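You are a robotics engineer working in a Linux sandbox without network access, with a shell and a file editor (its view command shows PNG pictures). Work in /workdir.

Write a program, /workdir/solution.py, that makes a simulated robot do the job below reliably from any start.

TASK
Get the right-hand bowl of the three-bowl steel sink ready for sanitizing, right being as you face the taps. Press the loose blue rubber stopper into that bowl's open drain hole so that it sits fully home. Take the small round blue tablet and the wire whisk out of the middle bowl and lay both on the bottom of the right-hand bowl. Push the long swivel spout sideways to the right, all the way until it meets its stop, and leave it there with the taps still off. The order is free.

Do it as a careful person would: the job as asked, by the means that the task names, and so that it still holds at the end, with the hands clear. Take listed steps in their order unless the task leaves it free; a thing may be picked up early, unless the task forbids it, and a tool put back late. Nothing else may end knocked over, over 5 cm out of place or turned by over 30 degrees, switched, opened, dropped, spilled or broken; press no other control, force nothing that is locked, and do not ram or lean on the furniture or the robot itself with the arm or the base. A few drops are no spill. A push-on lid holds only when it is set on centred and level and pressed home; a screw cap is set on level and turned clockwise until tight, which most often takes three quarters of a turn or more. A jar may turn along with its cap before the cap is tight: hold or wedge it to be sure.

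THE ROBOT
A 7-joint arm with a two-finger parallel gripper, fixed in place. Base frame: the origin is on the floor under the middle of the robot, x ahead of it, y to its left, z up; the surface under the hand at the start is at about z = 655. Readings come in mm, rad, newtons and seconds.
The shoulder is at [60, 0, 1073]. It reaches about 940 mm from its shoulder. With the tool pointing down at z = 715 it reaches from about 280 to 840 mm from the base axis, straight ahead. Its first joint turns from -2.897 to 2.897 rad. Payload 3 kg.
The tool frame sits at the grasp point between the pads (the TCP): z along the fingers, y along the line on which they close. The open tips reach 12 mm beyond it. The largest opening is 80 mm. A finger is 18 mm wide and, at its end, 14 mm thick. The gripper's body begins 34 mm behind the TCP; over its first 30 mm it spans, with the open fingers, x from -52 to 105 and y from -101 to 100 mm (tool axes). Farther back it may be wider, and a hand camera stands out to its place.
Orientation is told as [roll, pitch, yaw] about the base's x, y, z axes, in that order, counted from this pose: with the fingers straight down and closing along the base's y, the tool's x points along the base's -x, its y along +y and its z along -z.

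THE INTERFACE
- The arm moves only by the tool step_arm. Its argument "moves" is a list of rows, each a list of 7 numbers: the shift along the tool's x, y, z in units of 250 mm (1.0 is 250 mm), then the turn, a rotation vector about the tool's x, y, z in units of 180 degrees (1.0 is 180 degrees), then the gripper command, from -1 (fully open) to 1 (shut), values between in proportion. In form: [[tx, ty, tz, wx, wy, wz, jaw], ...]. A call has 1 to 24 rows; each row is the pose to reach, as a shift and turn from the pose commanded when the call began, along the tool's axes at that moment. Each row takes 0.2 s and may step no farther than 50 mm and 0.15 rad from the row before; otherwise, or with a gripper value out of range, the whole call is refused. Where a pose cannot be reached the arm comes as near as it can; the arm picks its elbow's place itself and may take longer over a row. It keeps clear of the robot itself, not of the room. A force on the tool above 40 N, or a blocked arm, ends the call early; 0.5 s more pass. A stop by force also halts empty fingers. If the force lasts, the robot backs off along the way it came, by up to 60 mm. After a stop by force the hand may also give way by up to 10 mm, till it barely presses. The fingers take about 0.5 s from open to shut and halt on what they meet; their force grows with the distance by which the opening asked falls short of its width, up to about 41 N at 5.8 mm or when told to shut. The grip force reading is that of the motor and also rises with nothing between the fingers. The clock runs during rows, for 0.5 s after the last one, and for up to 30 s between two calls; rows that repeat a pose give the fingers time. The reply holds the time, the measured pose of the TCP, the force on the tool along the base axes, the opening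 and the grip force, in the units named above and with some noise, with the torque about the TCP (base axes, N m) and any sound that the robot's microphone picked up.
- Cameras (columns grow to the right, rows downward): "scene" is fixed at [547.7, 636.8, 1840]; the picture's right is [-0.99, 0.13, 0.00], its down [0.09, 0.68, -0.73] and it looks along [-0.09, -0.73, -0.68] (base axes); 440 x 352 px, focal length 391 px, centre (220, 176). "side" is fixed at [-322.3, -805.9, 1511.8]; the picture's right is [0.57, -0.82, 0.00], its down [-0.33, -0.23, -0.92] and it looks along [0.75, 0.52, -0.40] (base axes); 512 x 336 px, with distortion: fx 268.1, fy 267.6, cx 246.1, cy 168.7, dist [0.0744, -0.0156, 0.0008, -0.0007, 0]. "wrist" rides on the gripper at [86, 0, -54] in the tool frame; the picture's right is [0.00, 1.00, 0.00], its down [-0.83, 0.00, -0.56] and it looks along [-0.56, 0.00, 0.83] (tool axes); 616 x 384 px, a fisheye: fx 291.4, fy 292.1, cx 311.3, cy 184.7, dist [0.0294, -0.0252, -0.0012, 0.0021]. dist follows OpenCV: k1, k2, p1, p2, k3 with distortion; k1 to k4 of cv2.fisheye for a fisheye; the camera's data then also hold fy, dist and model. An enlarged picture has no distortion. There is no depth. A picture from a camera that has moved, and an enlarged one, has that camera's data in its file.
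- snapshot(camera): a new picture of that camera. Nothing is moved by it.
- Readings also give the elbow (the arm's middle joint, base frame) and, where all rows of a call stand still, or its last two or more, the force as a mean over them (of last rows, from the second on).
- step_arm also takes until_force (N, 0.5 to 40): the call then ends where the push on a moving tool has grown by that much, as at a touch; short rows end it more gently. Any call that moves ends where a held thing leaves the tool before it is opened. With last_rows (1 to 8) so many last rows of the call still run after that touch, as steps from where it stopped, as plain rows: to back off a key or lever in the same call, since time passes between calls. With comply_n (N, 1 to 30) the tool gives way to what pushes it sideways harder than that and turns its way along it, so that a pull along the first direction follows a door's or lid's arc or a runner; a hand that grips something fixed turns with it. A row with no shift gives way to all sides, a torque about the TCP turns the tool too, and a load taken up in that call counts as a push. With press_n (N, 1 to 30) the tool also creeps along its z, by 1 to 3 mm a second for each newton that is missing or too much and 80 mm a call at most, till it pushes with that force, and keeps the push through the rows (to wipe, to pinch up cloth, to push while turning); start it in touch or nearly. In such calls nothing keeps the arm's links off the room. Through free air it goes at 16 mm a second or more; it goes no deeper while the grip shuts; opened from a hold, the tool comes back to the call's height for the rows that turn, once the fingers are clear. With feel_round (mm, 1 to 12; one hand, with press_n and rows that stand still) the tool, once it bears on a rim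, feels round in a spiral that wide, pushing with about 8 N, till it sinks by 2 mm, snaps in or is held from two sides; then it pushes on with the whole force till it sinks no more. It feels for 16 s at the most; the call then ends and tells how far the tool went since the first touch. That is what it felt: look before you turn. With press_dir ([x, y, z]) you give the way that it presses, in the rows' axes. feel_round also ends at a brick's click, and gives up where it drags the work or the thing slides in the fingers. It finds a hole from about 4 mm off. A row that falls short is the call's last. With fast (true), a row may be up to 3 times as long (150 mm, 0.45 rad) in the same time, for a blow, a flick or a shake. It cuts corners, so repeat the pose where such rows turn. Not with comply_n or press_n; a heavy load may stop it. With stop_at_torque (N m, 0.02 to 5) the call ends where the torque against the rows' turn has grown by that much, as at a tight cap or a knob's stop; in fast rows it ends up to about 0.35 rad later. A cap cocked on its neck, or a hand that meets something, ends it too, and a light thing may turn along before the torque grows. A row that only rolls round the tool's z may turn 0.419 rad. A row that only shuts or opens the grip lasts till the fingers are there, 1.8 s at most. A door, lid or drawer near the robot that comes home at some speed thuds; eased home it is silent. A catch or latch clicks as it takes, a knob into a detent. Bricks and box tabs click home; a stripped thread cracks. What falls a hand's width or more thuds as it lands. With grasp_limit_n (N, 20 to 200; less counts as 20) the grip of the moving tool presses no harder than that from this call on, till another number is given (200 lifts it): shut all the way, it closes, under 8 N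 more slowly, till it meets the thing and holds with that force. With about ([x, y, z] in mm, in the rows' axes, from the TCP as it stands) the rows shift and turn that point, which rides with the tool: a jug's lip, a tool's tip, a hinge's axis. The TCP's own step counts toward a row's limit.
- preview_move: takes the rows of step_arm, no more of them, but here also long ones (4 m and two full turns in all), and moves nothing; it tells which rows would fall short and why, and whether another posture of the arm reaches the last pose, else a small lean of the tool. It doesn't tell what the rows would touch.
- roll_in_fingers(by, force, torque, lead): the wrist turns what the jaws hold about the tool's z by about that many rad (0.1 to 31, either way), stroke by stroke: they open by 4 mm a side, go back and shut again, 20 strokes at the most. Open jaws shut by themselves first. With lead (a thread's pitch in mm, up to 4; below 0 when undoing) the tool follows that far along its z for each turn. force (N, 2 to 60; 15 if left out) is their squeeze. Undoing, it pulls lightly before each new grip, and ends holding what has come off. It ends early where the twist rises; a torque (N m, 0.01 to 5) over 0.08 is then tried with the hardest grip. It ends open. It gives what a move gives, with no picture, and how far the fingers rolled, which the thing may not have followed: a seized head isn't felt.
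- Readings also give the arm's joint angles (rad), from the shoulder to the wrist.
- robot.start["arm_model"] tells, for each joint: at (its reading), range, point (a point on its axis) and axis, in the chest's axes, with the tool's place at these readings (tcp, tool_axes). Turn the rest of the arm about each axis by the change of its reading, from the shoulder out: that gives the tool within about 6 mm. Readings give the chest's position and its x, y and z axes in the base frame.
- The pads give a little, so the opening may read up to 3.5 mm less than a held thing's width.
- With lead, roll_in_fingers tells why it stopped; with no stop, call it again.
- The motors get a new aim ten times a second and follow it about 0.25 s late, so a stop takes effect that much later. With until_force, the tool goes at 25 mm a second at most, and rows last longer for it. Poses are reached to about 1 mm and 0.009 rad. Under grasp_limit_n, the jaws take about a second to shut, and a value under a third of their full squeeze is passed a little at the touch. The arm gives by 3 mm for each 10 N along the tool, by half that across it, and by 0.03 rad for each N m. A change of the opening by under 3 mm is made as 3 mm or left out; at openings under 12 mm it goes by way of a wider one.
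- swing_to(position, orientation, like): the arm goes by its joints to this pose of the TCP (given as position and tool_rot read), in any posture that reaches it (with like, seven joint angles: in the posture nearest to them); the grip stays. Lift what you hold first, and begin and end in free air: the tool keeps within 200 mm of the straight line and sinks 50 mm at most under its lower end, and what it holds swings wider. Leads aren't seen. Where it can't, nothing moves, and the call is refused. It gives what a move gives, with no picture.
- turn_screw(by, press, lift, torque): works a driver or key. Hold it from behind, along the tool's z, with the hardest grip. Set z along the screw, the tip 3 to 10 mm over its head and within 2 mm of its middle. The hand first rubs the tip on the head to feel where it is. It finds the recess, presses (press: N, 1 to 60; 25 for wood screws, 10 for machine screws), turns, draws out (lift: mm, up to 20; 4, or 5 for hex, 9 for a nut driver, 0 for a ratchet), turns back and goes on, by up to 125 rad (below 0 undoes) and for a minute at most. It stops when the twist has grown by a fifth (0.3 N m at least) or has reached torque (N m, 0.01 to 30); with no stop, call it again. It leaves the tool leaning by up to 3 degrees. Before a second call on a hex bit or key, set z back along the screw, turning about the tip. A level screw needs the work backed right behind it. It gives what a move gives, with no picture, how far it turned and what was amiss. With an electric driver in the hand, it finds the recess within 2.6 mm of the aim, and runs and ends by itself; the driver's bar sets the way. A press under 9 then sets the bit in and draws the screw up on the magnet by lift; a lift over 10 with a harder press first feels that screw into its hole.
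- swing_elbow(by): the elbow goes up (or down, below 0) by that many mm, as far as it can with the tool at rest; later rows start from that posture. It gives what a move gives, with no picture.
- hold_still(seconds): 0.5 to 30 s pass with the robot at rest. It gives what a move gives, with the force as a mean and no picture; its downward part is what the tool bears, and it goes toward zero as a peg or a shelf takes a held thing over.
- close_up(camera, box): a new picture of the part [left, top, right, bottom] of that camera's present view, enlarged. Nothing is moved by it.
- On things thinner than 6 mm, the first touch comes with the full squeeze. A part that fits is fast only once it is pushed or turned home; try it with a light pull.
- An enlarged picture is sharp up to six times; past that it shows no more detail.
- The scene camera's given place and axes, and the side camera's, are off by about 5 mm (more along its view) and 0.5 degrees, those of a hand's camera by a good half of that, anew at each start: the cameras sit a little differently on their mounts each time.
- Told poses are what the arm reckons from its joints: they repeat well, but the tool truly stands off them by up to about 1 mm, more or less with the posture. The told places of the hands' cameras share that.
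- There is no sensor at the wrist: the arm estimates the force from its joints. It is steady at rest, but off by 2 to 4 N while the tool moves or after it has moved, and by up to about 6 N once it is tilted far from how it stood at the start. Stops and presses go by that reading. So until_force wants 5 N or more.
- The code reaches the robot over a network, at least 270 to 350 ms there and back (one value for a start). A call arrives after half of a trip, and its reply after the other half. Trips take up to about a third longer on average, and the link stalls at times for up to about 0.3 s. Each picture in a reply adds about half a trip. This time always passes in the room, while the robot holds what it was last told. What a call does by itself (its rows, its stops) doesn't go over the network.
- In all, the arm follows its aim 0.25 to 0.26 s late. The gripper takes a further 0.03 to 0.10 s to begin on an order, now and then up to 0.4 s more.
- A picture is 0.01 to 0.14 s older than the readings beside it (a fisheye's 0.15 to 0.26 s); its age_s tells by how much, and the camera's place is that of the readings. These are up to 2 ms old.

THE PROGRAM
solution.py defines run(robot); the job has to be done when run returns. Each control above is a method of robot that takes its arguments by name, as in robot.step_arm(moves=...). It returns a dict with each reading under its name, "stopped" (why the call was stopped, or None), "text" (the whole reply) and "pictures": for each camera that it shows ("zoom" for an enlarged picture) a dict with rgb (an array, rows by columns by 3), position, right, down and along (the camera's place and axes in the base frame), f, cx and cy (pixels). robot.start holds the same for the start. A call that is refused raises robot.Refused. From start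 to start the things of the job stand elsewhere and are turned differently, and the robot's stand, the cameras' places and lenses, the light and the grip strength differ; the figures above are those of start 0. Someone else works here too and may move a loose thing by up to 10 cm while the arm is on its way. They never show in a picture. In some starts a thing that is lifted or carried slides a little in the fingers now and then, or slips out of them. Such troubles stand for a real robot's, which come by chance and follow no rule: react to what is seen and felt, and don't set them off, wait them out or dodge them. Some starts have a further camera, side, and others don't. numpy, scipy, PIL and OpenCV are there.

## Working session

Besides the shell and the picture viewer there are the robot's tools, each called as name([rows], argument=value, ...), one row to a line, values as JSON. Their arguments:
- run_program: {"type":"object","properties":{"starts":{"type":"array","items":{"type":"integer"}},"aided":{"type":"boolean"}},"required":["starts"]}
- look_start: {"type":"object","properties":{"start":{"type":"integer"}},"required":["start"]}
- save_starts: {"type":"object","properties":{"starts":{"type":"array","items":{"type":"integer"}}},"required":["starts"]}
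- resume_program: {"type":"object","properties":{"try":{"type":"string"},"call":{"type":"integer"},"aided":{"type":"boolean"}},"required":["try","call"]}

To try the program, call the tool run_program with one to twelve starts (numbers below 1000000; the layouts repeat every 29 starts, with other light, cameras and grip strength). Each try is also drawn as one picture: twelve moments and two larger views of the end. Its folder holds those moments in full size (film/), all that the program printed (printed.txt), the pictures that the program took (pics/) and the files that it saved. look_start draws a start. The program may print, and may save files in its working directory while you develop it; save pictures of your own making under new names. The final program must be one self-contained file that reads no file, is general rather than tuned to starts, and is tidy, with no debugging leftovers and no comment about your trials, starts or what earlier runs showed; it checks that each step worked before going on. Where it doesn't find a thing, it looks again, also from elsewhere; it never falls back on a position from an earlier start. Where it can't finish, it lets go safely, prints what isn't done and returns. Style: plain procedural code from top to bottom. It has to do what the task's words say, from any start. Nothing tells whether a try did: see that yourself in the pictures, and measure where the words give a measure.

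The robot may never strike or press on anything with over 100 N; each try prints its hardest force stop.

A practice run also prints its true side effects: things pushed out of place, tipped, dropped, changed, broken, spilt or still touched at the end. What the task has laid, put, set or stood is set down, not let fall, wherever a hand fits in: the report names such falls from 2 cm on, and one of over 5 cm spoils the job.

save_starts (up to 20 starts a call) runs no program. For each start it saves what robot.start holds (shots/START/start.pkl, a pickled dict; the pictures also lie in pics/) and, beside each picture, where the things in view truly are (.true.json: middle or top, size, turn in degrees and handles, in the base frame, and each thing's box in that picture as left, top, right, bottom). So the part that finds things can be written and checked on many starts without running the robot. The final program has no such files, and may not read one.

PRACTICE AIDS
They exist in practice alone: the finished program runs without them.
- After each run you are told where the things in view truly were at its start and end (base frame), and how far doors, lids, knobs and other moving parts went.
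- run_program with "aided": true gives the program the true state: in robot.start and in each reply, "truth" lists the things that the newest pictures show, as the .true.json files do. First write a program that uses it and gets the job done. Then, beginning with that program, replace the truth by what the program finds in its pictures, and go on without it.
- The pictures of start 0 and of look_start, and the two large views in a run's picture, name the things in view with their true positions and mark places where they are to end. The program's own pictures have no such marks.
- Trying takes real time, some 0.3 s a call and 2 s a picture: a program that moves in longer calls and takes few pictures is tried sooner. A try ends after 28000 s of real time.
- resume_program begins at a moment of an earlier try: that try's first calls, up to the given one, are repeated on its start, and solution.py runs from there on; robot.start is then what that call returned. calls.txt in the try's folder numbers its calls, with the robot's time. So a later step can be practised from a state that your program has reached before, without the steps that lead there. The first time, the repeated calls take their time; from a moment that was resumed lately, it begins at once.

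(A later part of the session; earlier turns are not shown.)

View /workdir/v/w0.png

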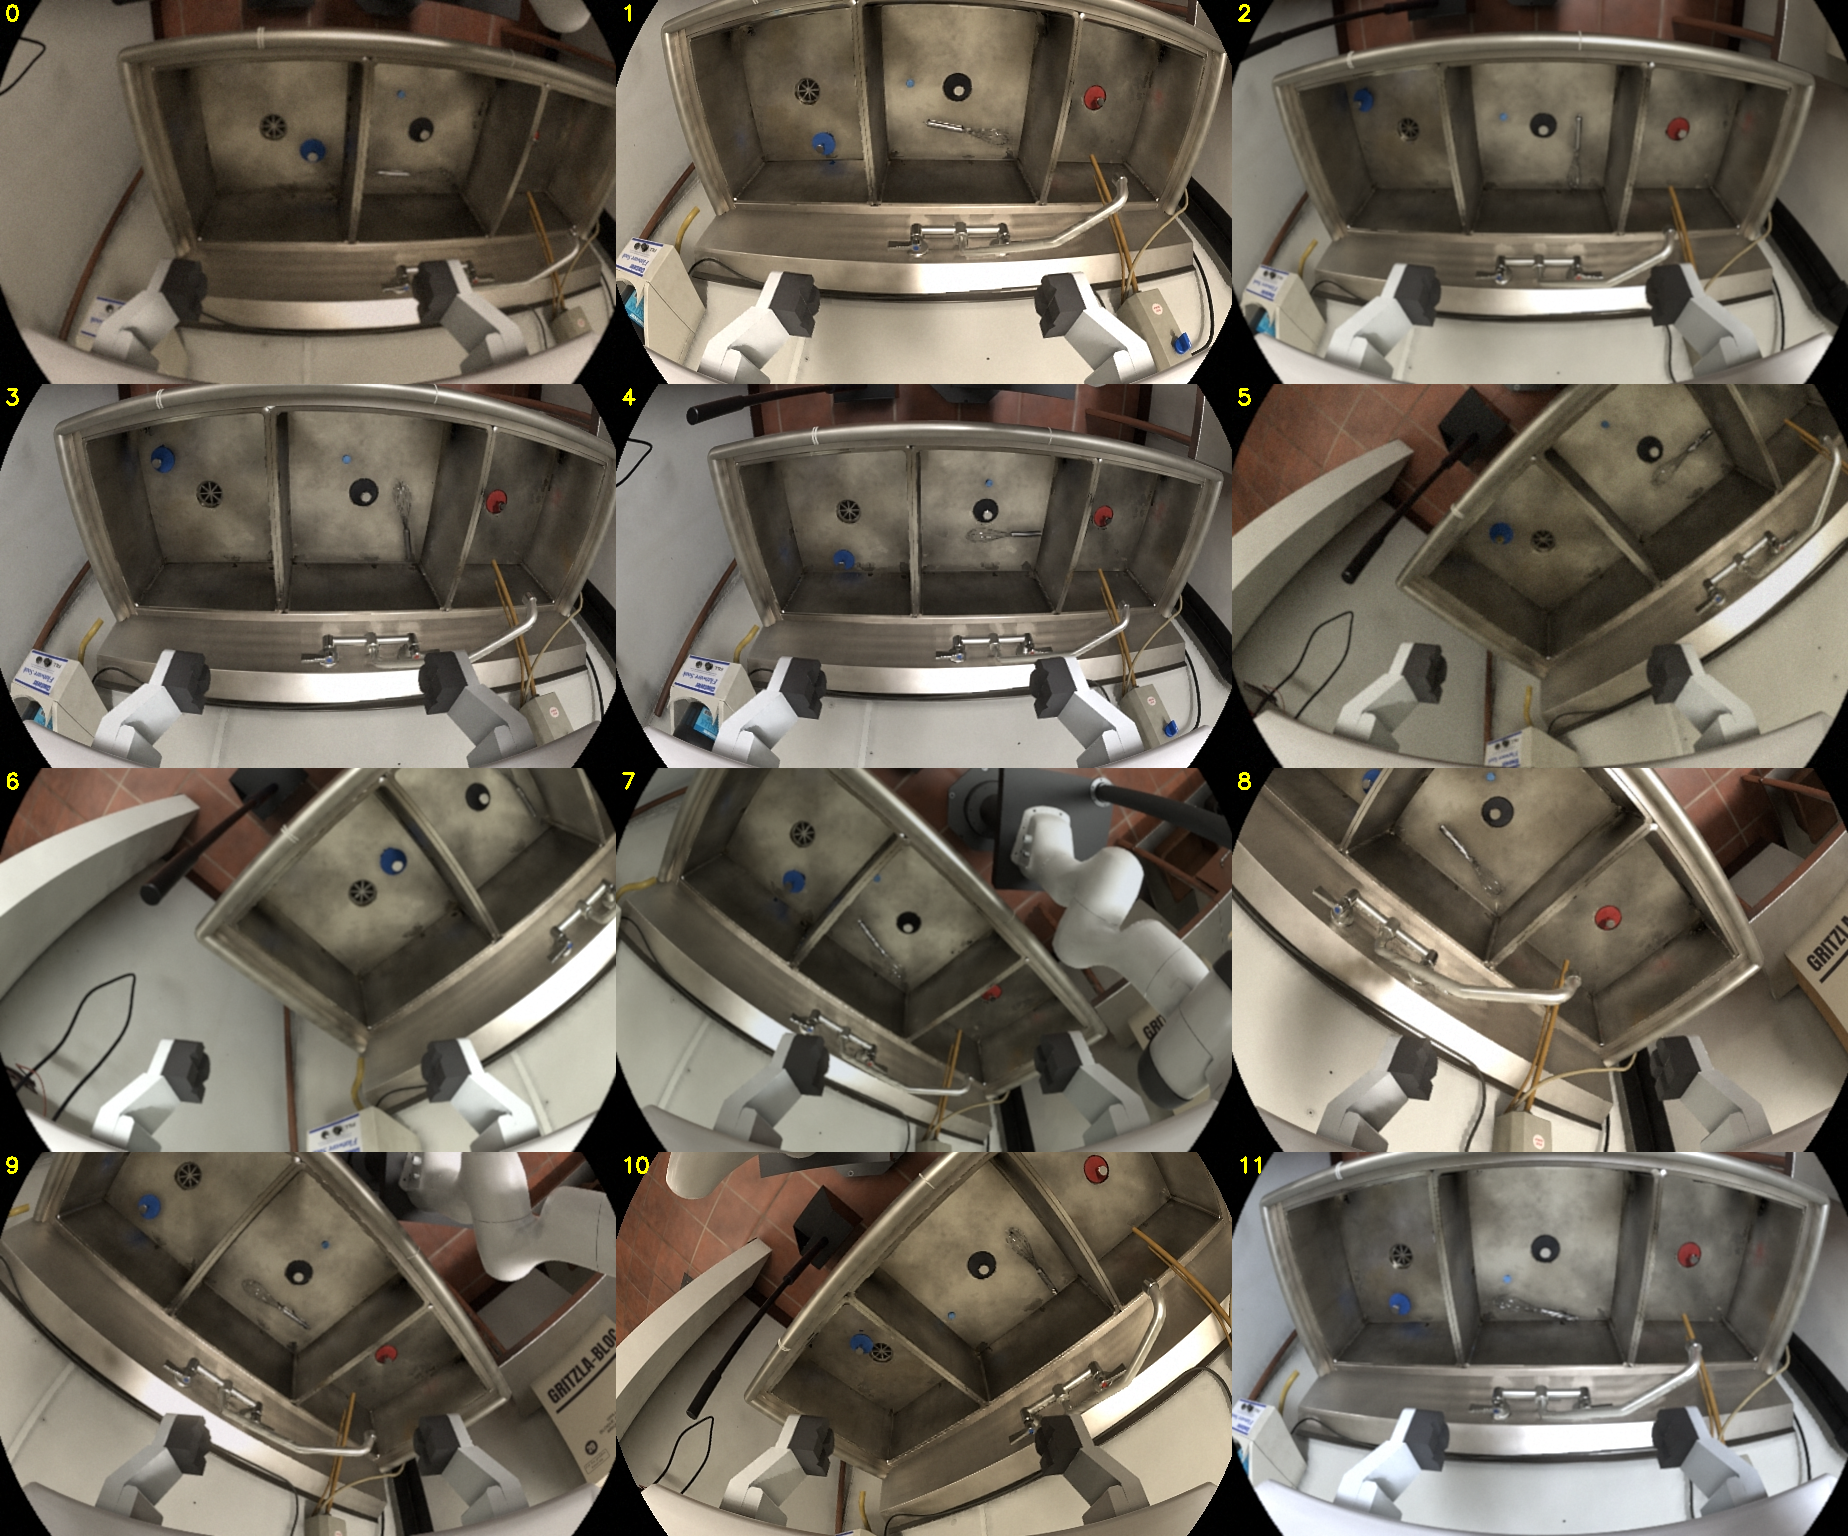

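View /workdir/v/s0.png

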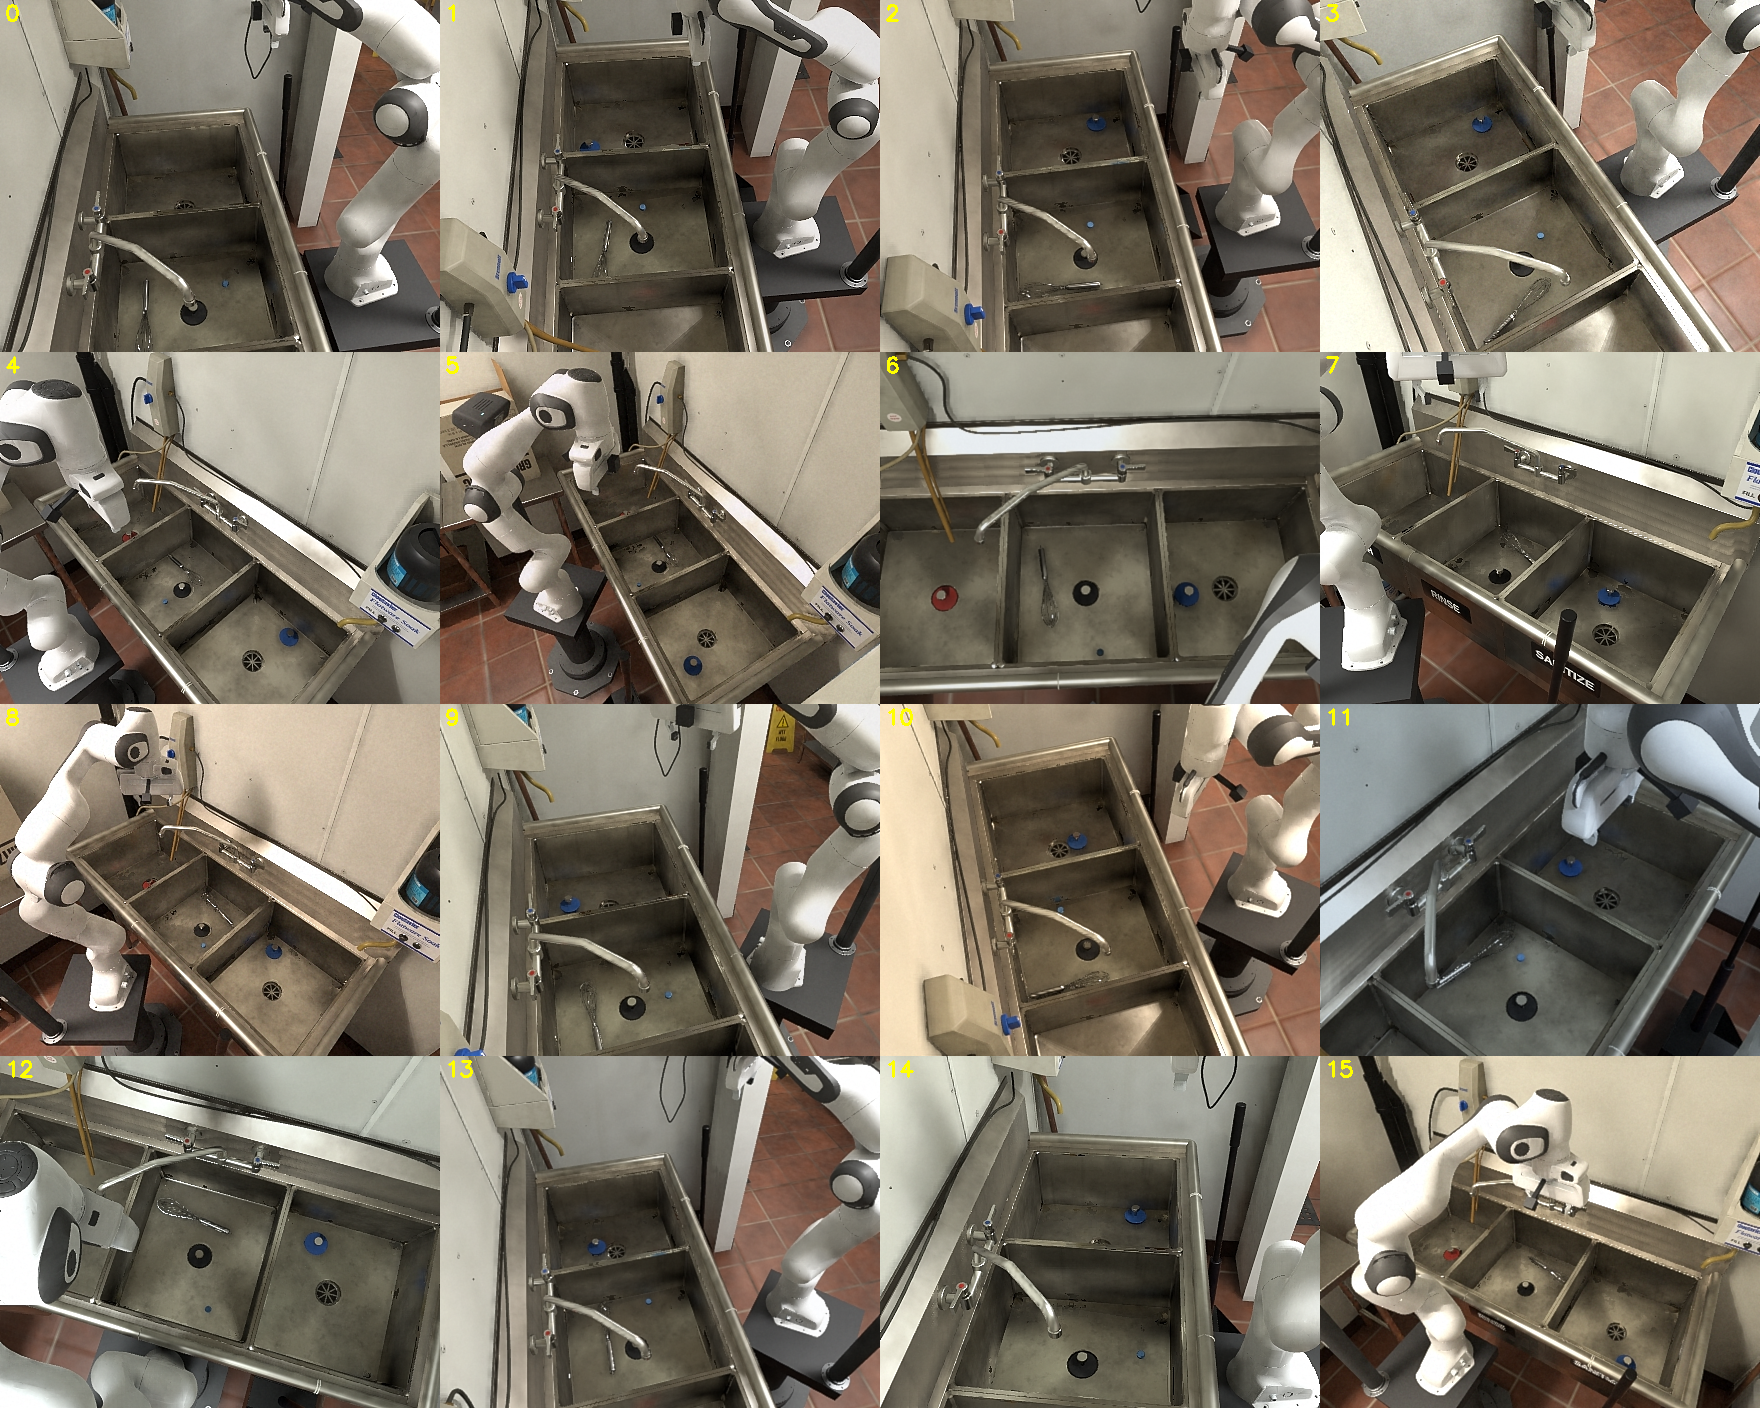

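View /workdir/v/d0.png

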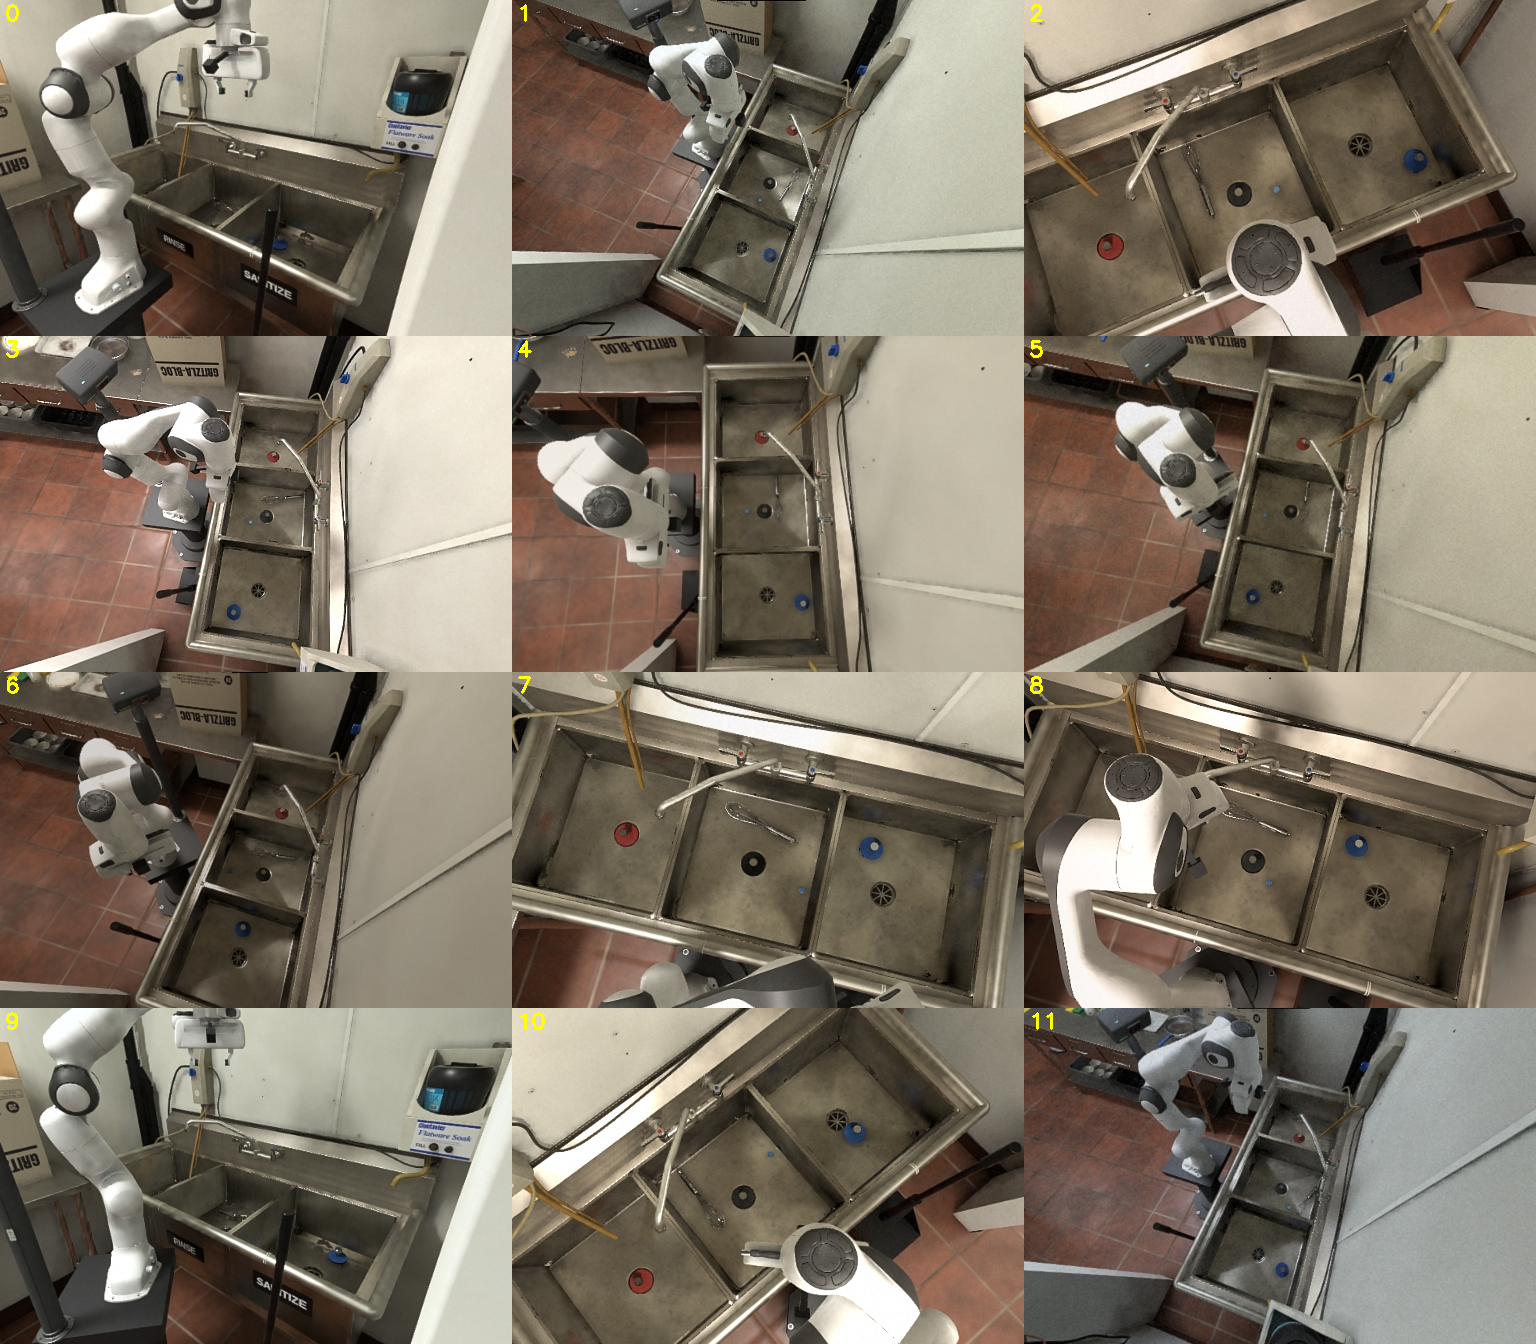

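```bash
cd /workdir && cat > base.py <<'E'
import numpy as np, cv2, pickle, time
from scipy.spatial.transform import Rotation as Rot
R0=np.diag([-1.,1.,-1.])
def pose(r):
    return np.array(r['position'],float), Rot.from_euler('xyz',r['tool_rot']).as_matrix()@R0
def rz(a): return Rot.from_rotvec([0,0,a]).as_matrix()
def ry(a): return Rot.from_rotvec([0,a,0]).as_matrix()
def rx(a): return Rot.from_rotvec([a,0,0]).as_matrix()
LOG=[]
def go(robot,r,p,R,jaw=-1,step=45,turn=0.14,**kw):
    while True:
        p0,Rc=pose(r)
        d=Rc.T@(np.array(p,float)-p0); w=Rot.from_matrix(Rc.T@R).as_rotvec()
        n=int(max(1,np.ceil(np.linalg.norm(d)/step),np.ceil(np.linalg.norm(w)/turn)))
        m=min(n,24)
        rows=[[*(d*(i+1)/n/250),*(w*(i+1)/n/np.pi),jaw] for i in range(m)]
        r=robot.step_arm(moves=[[float(x) for x in a] for a in rows],**kw)
        LOG.append({k:v for k,v in r.items()})
        if m==n or r['stopped']: return r
def keep(r):
    LOG.append(dict(r)); return r
def dump(): pickle.dump(LOG,open('log.pkl','wb'))
E
cat > ex1.py <<'E'
def run(robot):
    r=keep(robot.start)
    D=np.array([556.,-412,0])
    r=go(robot,r,D+[-80,450,1300],R0)
    print(r['text']); print(r.keys(), list(r['pictures']))
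    z=keep(robot.close_up(camera='wrist',box=[200,60,420,220])); print(z['text']); print({k:(v if k!='rgb' else v.shape) for k,v in z['pictures']['zoom'].items()})
    for pp,RR in [([-120,450,1250],ry(0.3)@R0),([-120,0,1250],ry(0.3)@R0),([-60,0,1100],ry(0.4)@R0),([-60,225,1100],ry(0.4)@R0),([-60,400,1100],ry(0.4)@R0),([-200,400,1150],ry(-0.3)@R0),([-200,150,1150],ry(-0.3)@R0),([-150,0,1250],ry(-0.3)@R0)]:
        r=go(robot,r,D+pp,RR); print(r['text'])
        r=keep(robot.snapshot(camera='wrist'))
        for box in ([100,20,320,190],[300,20,520,190],[100,150,320,320],[300,150,520,320]):
            keep(robot.close_up(camera='wrist',box=box))
    for cam,(w,h) in (('scene',(440,352)),('side',(512,336))):
        for i in range(2):
            for j in range(2):
                keep(robot.close_up(camera=cam,box=[i*w//2,j*h//2,(i+1)*w//2,(j+1)*h//2]))
    dump()
E
cat base.py ex1.py > solution.py
```

```text
(no output)
```

run_program(starts=[3], aided=true)

```text
start 3: the program crashed; ended at 6 s after 8 calls; force stops 0; side effects: none; picture: runs/003_start3/film.png
truly, at the start (base frame, mm): sink stopper middle [431.0, -543.0, 681.0], turned -119.0 degrees; sanitize sink drain top [556.0, -412.0, 639.0], turned -90.0 degrees; sanitizer tablet middle [456.0, -7.0, 660.0], turned 127.0 degrees; sanitize sink top [556.0, -412.0, 655.0], turned -90.0 degrees; whisk middle [644.0, 184.0, 682.0], turned -165.0 degrees; sink spout middle [672.0, 161.0, 1142.0], turned to -45.0 degrees (shut -52.0, open 52.0)
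truly, at the end (base frame, mm): sink stopper middle [431.0, -543.0, 681.0], turned -119.0 degrees; sanitize sink drain top [556.0, -412.0, 639.0], turned -90.0 degrees; sanitizer tablet middle [456.0, -7.0, 660.0], turned 127.0 degrees; sanitize sink top [556.0, -412.0, 655.0], turned -90.0 degrees; whisk middle [644.0, 184.0, 682.0], turned -165.0 degrees; sink spout middle [672.0, 161.0, 1142.0], turned to -45.0 degrees (shut -52.0, open 52.0); hot tap middle [788.0, 158.0, 1057.0], turned to 0.0 degrees (shut 0.0, open 90.0); cold tap middle [788.0, -83.0, 1057.0], turned to 0.0 degrees (shut 0.0, open 90.0)
truly, parts that move: sink spout turns from -52 (shut) to 52 (open) degrees: -45 at the start, -45 to -45 on the way, -45 at the end; hot tap turns from 0 (shut) to 90 (open) degrees: 0 at the start, 0 to 0 on the way, 0 at the end; cold tap turns from 0 (shut) to 90 (open) degrees: 0 at the start, 0 to 0 on the way, 0 at the end
time: 1.7
position: [476.2, 38.5, 1299.7]
tool_rot: [-0.002, 0.005, 0.0]
ft_force: [0.1, -1.2, -0.3]
wrist_torque: [0.08, 0.0, 0.04]
opening: 80.1
grasp_force: 0.0
joint angles: [0.044, -0.396, 0.037, 1.892, 0.014, 1.651, 0.079]
elbow: [14.0, 1.0, 1396.0]
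joints allow a turn about the tool's z of: [2.094, -4.887]
chest position: [-0.1, 0.1, 1073.1]
chest axes: [[1.0, 0.0, 0.0001], [0.0, 1.0, 0.0], [-0.0001, 0.0, 1.0]]
dict_keys(['stopped', 'text', 'time', 'position', 'tool_rot', 'ft_force', 'wrist_torque', 'opening', 'grasp_force', 'joint angles', 'elbow', "joints allow a turn about the tool's z of", 'chest position', 'chest axes', 'truth', 'pictures']) []
2.51 times; it has an f, cx and cy of its own
{'position': array([ 391. ,   38.6, 1353.5]), 'right': array([ 0.e+00,  1.e+00, -7.e-04]), 'down': array([8.292e-01, 3.000e-04, 5.588e-01]), 'along': array([ 5.588e-01, -7.000e-04, -8.292e-01]), 'f': 731.8, 'cx': 311.7, 'cy': 435.6, 'age_s': 0.17, 'rgb': (616, 616, 3)}
time: 3.7
position: [436.1, 38.1, 1250.4]
tool_rot: [0.002, 0.29, 0.0]
ft_force: [1.5, 0.6, 1.1]
wrist_torque: [0.1, 0.37, 0.08]
opening: 80.1
grasp_force: 0.1
joint angles: [0.045, -0.358, 0.031, 1.944, 0.035, 1.843, 0.077]
elbow: [26.8, 0.9, 1398.0]
joints allow a turn about the tool's z of: [2.094, -5.236]
chest position: [0.1, 0.1, 1073.1]
chest axes: [[1.0, 0.0, 0.0], [0.0, 1.0, 0.0], [0.0, 0.0, 1.0]]
Traceback (most recent call last):
  File "solution.py", line 30, in run
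    r=go(robot,r,D+pp,RR); print(r['text'])
  File "solution.py", line 12, in go
    p0,Rc=pose(r)
          ~~~~^^^
  File "solution.py", line 5, in pose
    return np.array(r['position'],float), Rot.from_euler('xyz',r['tool_rot']).as_matrix()@R0
                    ~^^^^^^^^^^^^
KeyError: 'position'
```

```bash
cd /workdir && sed -i "s/r=keep(robot.snapshot/keep(robot.snapshot/; s/; print(r\['text'\])$//" ex1.py && cat base.py ex1.py > solution.py; cat runs/003_start3/calls.txt; ls -R runs/003_start3 | head -40
```

```text
1 1.7 s step_arm
2 2.0 s close_up
3 3.7 s step_arm
4 4.0 s snapshot
5 4.4 s close_up
6 4.8 s close_up
7 5.3 s close_up
8 5.7 s close_up
runs/003_start3:
calls.txt
film
film.png
pics
printed.txt
solution.py

runs/003_start3/film:
00_0s.png
01_0s.png
02_0s.png
03_5s.png
04_5s.png
05_5s.png
06_5s.png
07_5s.png
08_5s.png
09_6s.png
10_6s.png
11_6s.png

runs/003_start3/pics:
000_scene.json
000_scene.png
000_side.json
000_side.png
000_wrist.json
000_wrist.png
002_zoom.json
002_zoom.png
004_wrist.json
004_wrist.png
005_zoom.json
005_zoom.png
006_zoom.json
006_zoom.png
007_zoom.json
007_zoom.png
009_zoom.json
```

run_program(starts=[3], aided=true)

```text
start 3: the program ran to its end; ended at 40 s after 58 calls; force stops 0; side effects: none; picture: runs/004_start3/film.png
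truly, at the start (base frame, mm): sink stopper middle [431.0, -543.0, 681.0], turned -119.0 degrees; sanitize sink drain top [556.0, -412.0, 639.0], turned -90.0 degrees; sanitizer tablet middle [456.0, -7.0, 660.0], turned 127.0 degrees; sanitize sink top [556.0, -412.0, 655.0], turned -90.0 degrees; whisk middle [644.0, 184.0, 682.0], turned -165.0 degrees; sink spout middle [672.0, 161.0, 1142.0], turned to -45.0 degrees (shut -52.0, open 52.0)
truly, at the end (base frame, mm): sink stopper middle [431.0, -543.0, 681.0], turned -119.0 degrees; sanitize sink drain top [556.0, -412.0, 639.0], turned -90.0 degrees; sanitizer tablet middle [456.0, -7.0, 660.0], turned 127.0 degrees; sanitize sink top [556.0, -412.0, 655.0], turned -90.0 degrees; whisk middle [644.0, 184.0, 682.0], turned -165.0 degrees; sink spout middle [672.0, 161.0, 1142.0], turned to -45.0 degrees (shut -52.0, open 52.0); presoak button middle [691.0, -688.0, 1218.0], slid to -0.0 (shut 0.0, open 4.0)
truly, parts that move: sink spout turns from -52 (shut) to 52 (open) degrees: -45 at the start, -45 to -45 on the way, -45 at the end; hot tap turns from 0 (shut) to 90 (open) degrees: 0 at the start, 0 to 0 on the way, 0 at the end; cold tap turns from 0 (shut) to 90 (open) degrees: 0 at the start, 0 to 0 on the way, 0 at the end; presoak button slides from 0 (shut) to 4 (open) mm: -0 at the start, -0 to -0 on the way, -0 at the end
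time: 1.7
position: [476.8, 39.1, 1300.2]
tool_rot: [-0.002, 0.005, 0.0]
ft_force: [0.1, -1.3, -0.4]
wrist_torque: [0.06, 0.01, 0.05]
opening: 80.1
grasp_force: 0.0
joint angles: [0.044, -0.394, 0.038, 1.888, 0.014, 1.653, 0.079]
elbow: [15.0, 1.0, 1396.0]
joints allow a turn about the tool's z of: [2.094, -4.887]
chest position: [0.0, 0.1, 1073.1]
chest axes: [[1.0, 0.0, 0.0], [0.0, 1.0, 0.0], [0.0, 0.0, 1.0]]
dict_keys(['stopped', 'text', 'time', 'position', 'tool_rot', 'ft_force', 'wrist_torque', 'opening', 'grasp_force', 'joint angles', 'elbow', "joints allow a turn about the tool's z of", 'chest position', 'chest axes', 'truth', 'pictures']) []
2.51 times; it has an f, cx and cy of its own
{'position': array([ 391.1,   38.9, 1353.9]), 'right': array([-1.e-04,  1.e+00, -8.e-04]), 'down': array([8.293e-01, 5.000e-04, 5.588e-01]), 'along': array([ 5.588e-01, -6.000e-04, -8.293e-01]), 'f': 731.8, 'cx': 311.7, 'cy': 435.6, 'age_s': 0.193, 'rgb': (616, 616, 3)}
```

```bash
cd /workdir && ls runs/004_start3 runs/004_start3/pics | tr '\n' ' ' && python3 -c "
import cv2,glob,numpy as np
fs=sorted(glob.glob('runs/004_start3/pics/*_wrist.png'))
ims=[cv2.imread(f) for f in fs]
for f,i in zip(fs,ims): cv2.putText(i,f[-13:-10],(5,20),0,.7,(0,255,255),2)
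cv2.imwrite('v/a.png',np.vstack([np.hstack(ims[i:i+3]) for i in (0,3,6)]))
"
```

```text
runs/004_start3: calls.txt film film.png log.pkl pics printed.txt solution.py  runs/004_start3/pics: 000_scene.json 000_scene.png 000_side.json 000_side.png 000_wrist.json 000_wrist.png 002_zoom.json 002_zoom.png 004_wrist.json 004_wrist.png 005_zoom.json 005_zoom.png 006_zoom.json 006_zoom.png 007_zoom.json 007_zoom.png 009_zoom.json 009_zoom.png 011_wrist.json 011_wrist.png 012_zoom.json 012_zoom.png 013_zoom.json 013_zoom.png 014_zoom.json 014_zoom.png 015_zoom.json 015_zoom.png 018_wrist.json 018_wrist.png 019_zoom.json 019_zoom.png 020_zoom.json 020_zoom.png 021_zoom.json 021_zoom.png 022_zoom.json 022_zoom.png 025_wrist.json 025_wrist.png 026_zoom.json 026_zoom.png 027_zoom.json 027_zoom.png 028_zoom.json 028_zoom.png 029_zoom.json 029_zoom.png 031_wrist.json 031_wrist.png 032_zoom.json 032_zoom.png 033_zoom.json 033_zoom.png 034_zoom.json 034_zoom.png 036_zoom.json 036_zoom.png 038_wrist.json 038_wrist.png 039_zoom.json 039_zoom.png 040_zoom.json 040_zoom.png 041_zoom.json 041_zoom.png 042_zoom.json 042_zoom.png 045_wrist.json 045_wrist.png 046_zoom.json 046_zoom.png 047_zoom.json 047_zoom.png 048_zoom.json 048_zoom.png 049_zoom.json 049_zoom.png 051_wrist.json 051_wrist.png 053_zoom.json 053_zoom.png 054_zoom.json 054_zoom.png 055_zoom.json 055_zoom.png 056_zoom.json 056_zoom.png 057_zoom.json 057_zoom.png 058_zoom.json 058_zoom.png 059_zoom.json 059_zoom.png 060_zoom.json 060_zoom.png 061_zoom.json 061_zoom.png 062_zoom.json 062_zoom.png 063_zoom.json 063_zoom.png 064_zoom.json 064_zoom.png 
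```

View /workdir/v/a.png

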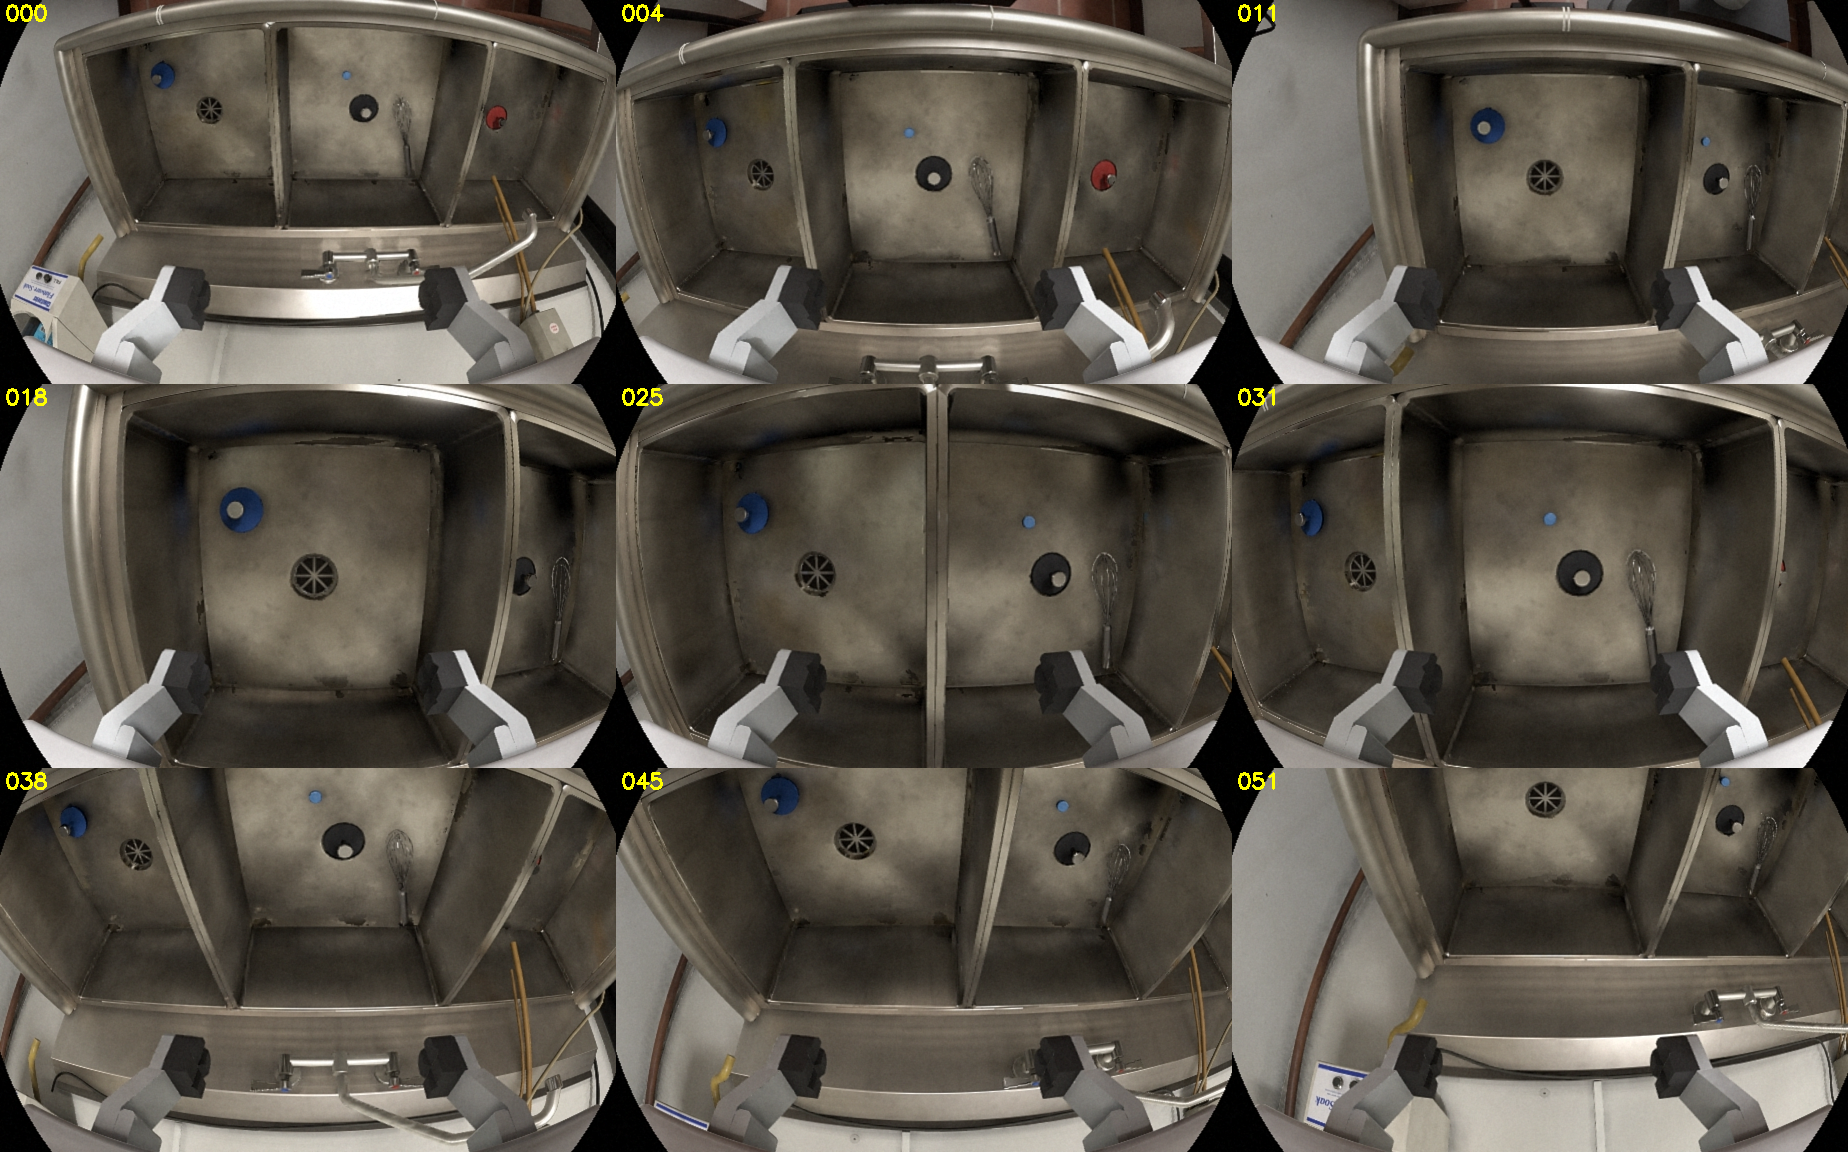

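```bash
cd /workdir && python3 -c "
import cv2,glob,numpy as np
def m(ids,name,cols):
    ims=[cv2.imread('runs/004_start3/pics/%03d_zoom.png'%i) for i in ids]
    ims=[cv2.resize(i,(616,616)) for i in ims]
    for f,i in zip(ids,ims): cv2.putText(i,str(f),(5,20),0,.7,(0,255,255),2)
    cv2.imwrite(name,np.vstack([np.hstack(ims[i:i+cols]) for i in range(0,len(ims),cols)]))
m([19,26,36,39,42,46],'v/a.png',3)
"
```

```text
(no output)
```

View /workdir/v/a.png

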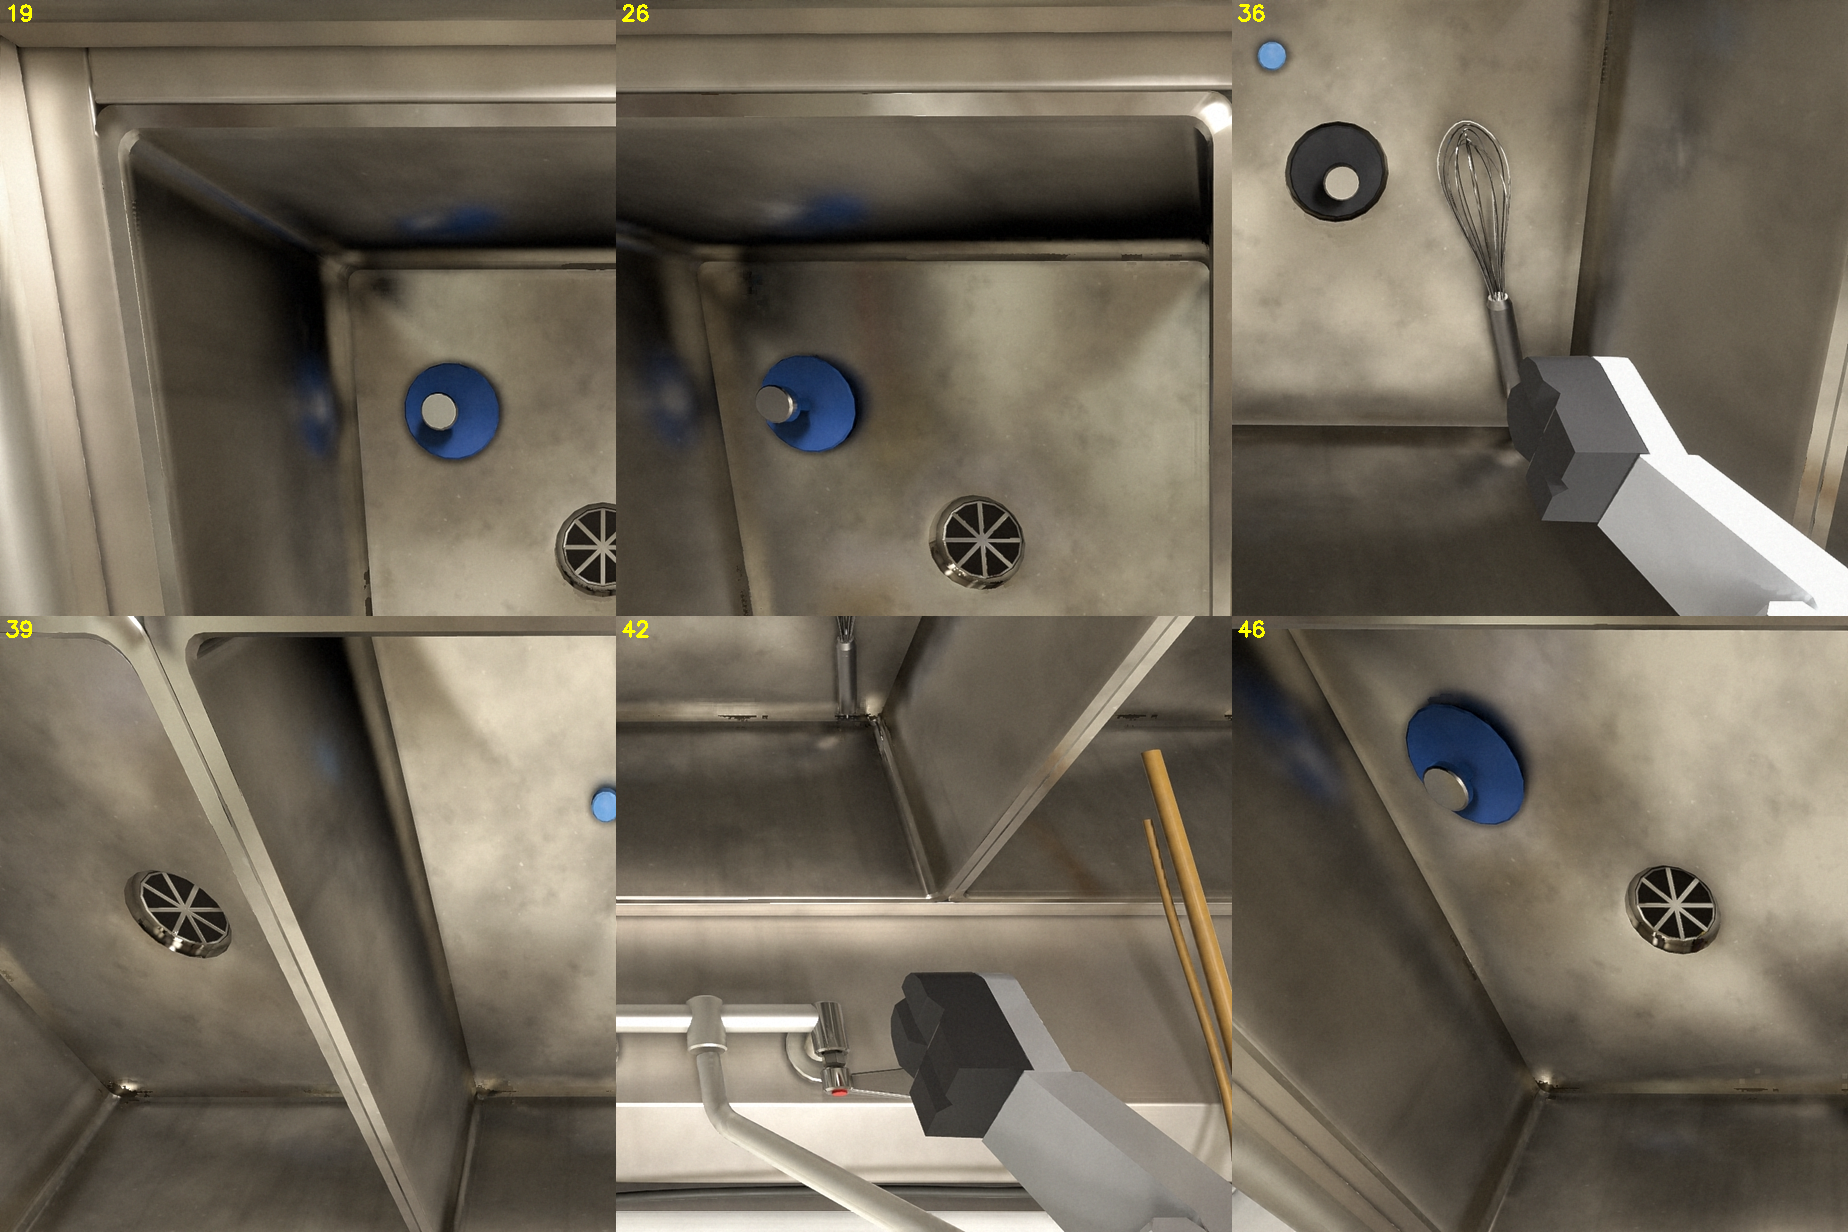

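```bash
cd /workdir && cat > cam.py <<'E'
import numpy as np, cv2, json, pickle, glob
def load(path):
    c=json.load(open(path.replace('.png','.json')))
    for k in ('position','right','down','along','dist'):
        if k in c: c[k]=np.array(c[k],float)
    c['rgb']=cv2.imread(path)[:,:,::-1].copy(); return c
def project(c,P):
    d=np.asarray(P,float)-c['position']
    x,y,z=d@c['right'],d@c['down'],d@c['along']
    m=c.get('model'); fy=c.get('fy',c['f'])
    if m=='fisheye':
        r=np.hypot(x,y)+1e-9; t=np.arctan2(r,z); k=c['dist']; t2=t*t
        s=t*(1+t2*(k[0]+t2*(k[1]+t2*(k[2]+t2*k[3]))))/r; a,b=x*s,y*s; ok=t<1.2
    else:
        ok=z>1; z=np.where(ok,z,1); a,b=x/z,y/z
        if m=='radial':
            k=c['dist']; r2=a*a+b*b; ok=ok&(r2<2.2); g=1+r2*(k[0]+r2*(k[1]+r2*k[4]))
            a,b=a*g+2*k[2]*a*b+k[3]*(r2+2*a*a),b*g+k[2]*(r2+2*b*b)+2*k[3]*a*b
    return np.stack([np.where(ok,c['f']*a+c['cx'],-1e4),np.where(ok,fy*b+c['cy'],-1e4)],-1)
def ray(c,px):
    px=np.asarray(px,np.float64).reshape(-1,1,2)
    K=np.array([[c['f'],0,c['cx']],[0,c.get('fy',c['f']),c['cy']],[0,0,1]])
    m=c.get('model')
    if m=='fisheye': n=cv2.fisheye.undistortPoints(px,K,c['dist'])
    else: n=cv2.undistortPoints(px,K,c.get('dist',np.zeros(5)))
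    n=n.reshape(-1,2); d=n[:,:1]*c['right']+n[:,1:]*c['down']+c['along']
    return d/np.linalg.norm(d,axis=1,keepdims=True)
def onz(c,px,z):
    d=ray(c,px); return c['position']+d*((z-c['position'][2])/d[:,2])[:,None]
def tri(obs):
    A=np.zeros((3,3));b=np.zeros(3)
    for c,px in obs:
        d=ray(c,px)[0];M=np.eye(3)-np.outer(d,d);A+=M;b+=M@c['position']
    P=np.linalg.solve(A,b)
    return P,[round(float(np.linalg.norm(project(c,P)-px)),1) for c,px in obs]
def truth(s):
    th={}
    for f in glob.glob(f'shots/{s}/pics/*.true.json'):
        for t in json.load(open(f))['things']: th.setdefault(t['name'],t)
    return th
def frame(s):
    t=truth(s)['sanitize sink']; a=np.radians(t['yaw']+90)
    return np.array([*t['top'][:2],0.]),np.array([[np.cos(a),-np.sin(a),0],[np.sin(a),np.cos(a),0],[0,0,1]])
def start(s): return pickle.load(open(f'shots/{s}/start.pkl','rb'))
E
cat > geo1.py <<'E'
from cam import *
O,F=frame(3)
cs=[load(f) for f in sorted(glob.glob('runs/004_start3/pics/*_wrist.png'))]
def ortho(c,z,ur=(-400,400),vr=(-350,1250),s=1):
    U,V=np.meshgrid(np.arange(ur[1],ur[0],-s),np.arange(vr[1],vr[0],-s),indexing='ij')
    P=np.stack([U,V,np.full(U.shape,z)],-1)@F.T+O
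    m=project(c,P).astype(np.float32)
    return cv2.remap(c['rgb'],m[...,0],m[...,1],cv2.INTER_LINEAR)
# plane sweep: gradient correlation at the dividers / rims
def g(im): 
    a=cv2.cvtColor(im,cv2.COLOR_RGB2GRAY).astype(np.float32); return cv2.GaussianBlur(a,(0,0),1.5)-cv2.GaussianBlur(a,(0,0),6)
for name,ur,vr,ids in [('div1',(-150,150),(195,255),[0,1,2,3,4,5]),('div2',(-150,150),(645,705),[0,1,5,6]),('front',(-340,-240),(-150,600),[0,1,2]),('back',(235,275),(-100,300),[0,1,2,6,7,8])]:
    res=[]
    for z in range(860,1020,4):
        a=[g(ortho(cs[i],z,ur,vr)).ravel() for i in ids]; C=np.corrcoef(a)
        res.append((round((C.sum()-len(ids))/(len(ids)**2-len(ids)),2),z))
    print(name,sorted(res)[::-1][:5])
E
python3 geo1.py
```

```text
div1 [(np.float64(0.45), 892), (np.float64(0.3), 896), (np.float64(0.23), 888), (np.float64(0.1), 900), (np.float64(0.09), 884)]
div2 [(np.float64(0.5), 888), (np.float64(0.47), 896), (np.float64(0.45), 892), (np.float64(0.4), 884), (np.float64(0.31), 900)]
front [(np.float64(0.34), 928), (np.float64(0.33), 932), (np.float64(0.33), 924), (np.float64(0.32), 920), (np.float64(0.3), 936)]
back [(np.float64(0.27), 884), (np.float64(0.26), 888), (np.float64(0.21), 880), (np.float64(0.14), 872), (np.float64(0.13), 876)]
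```

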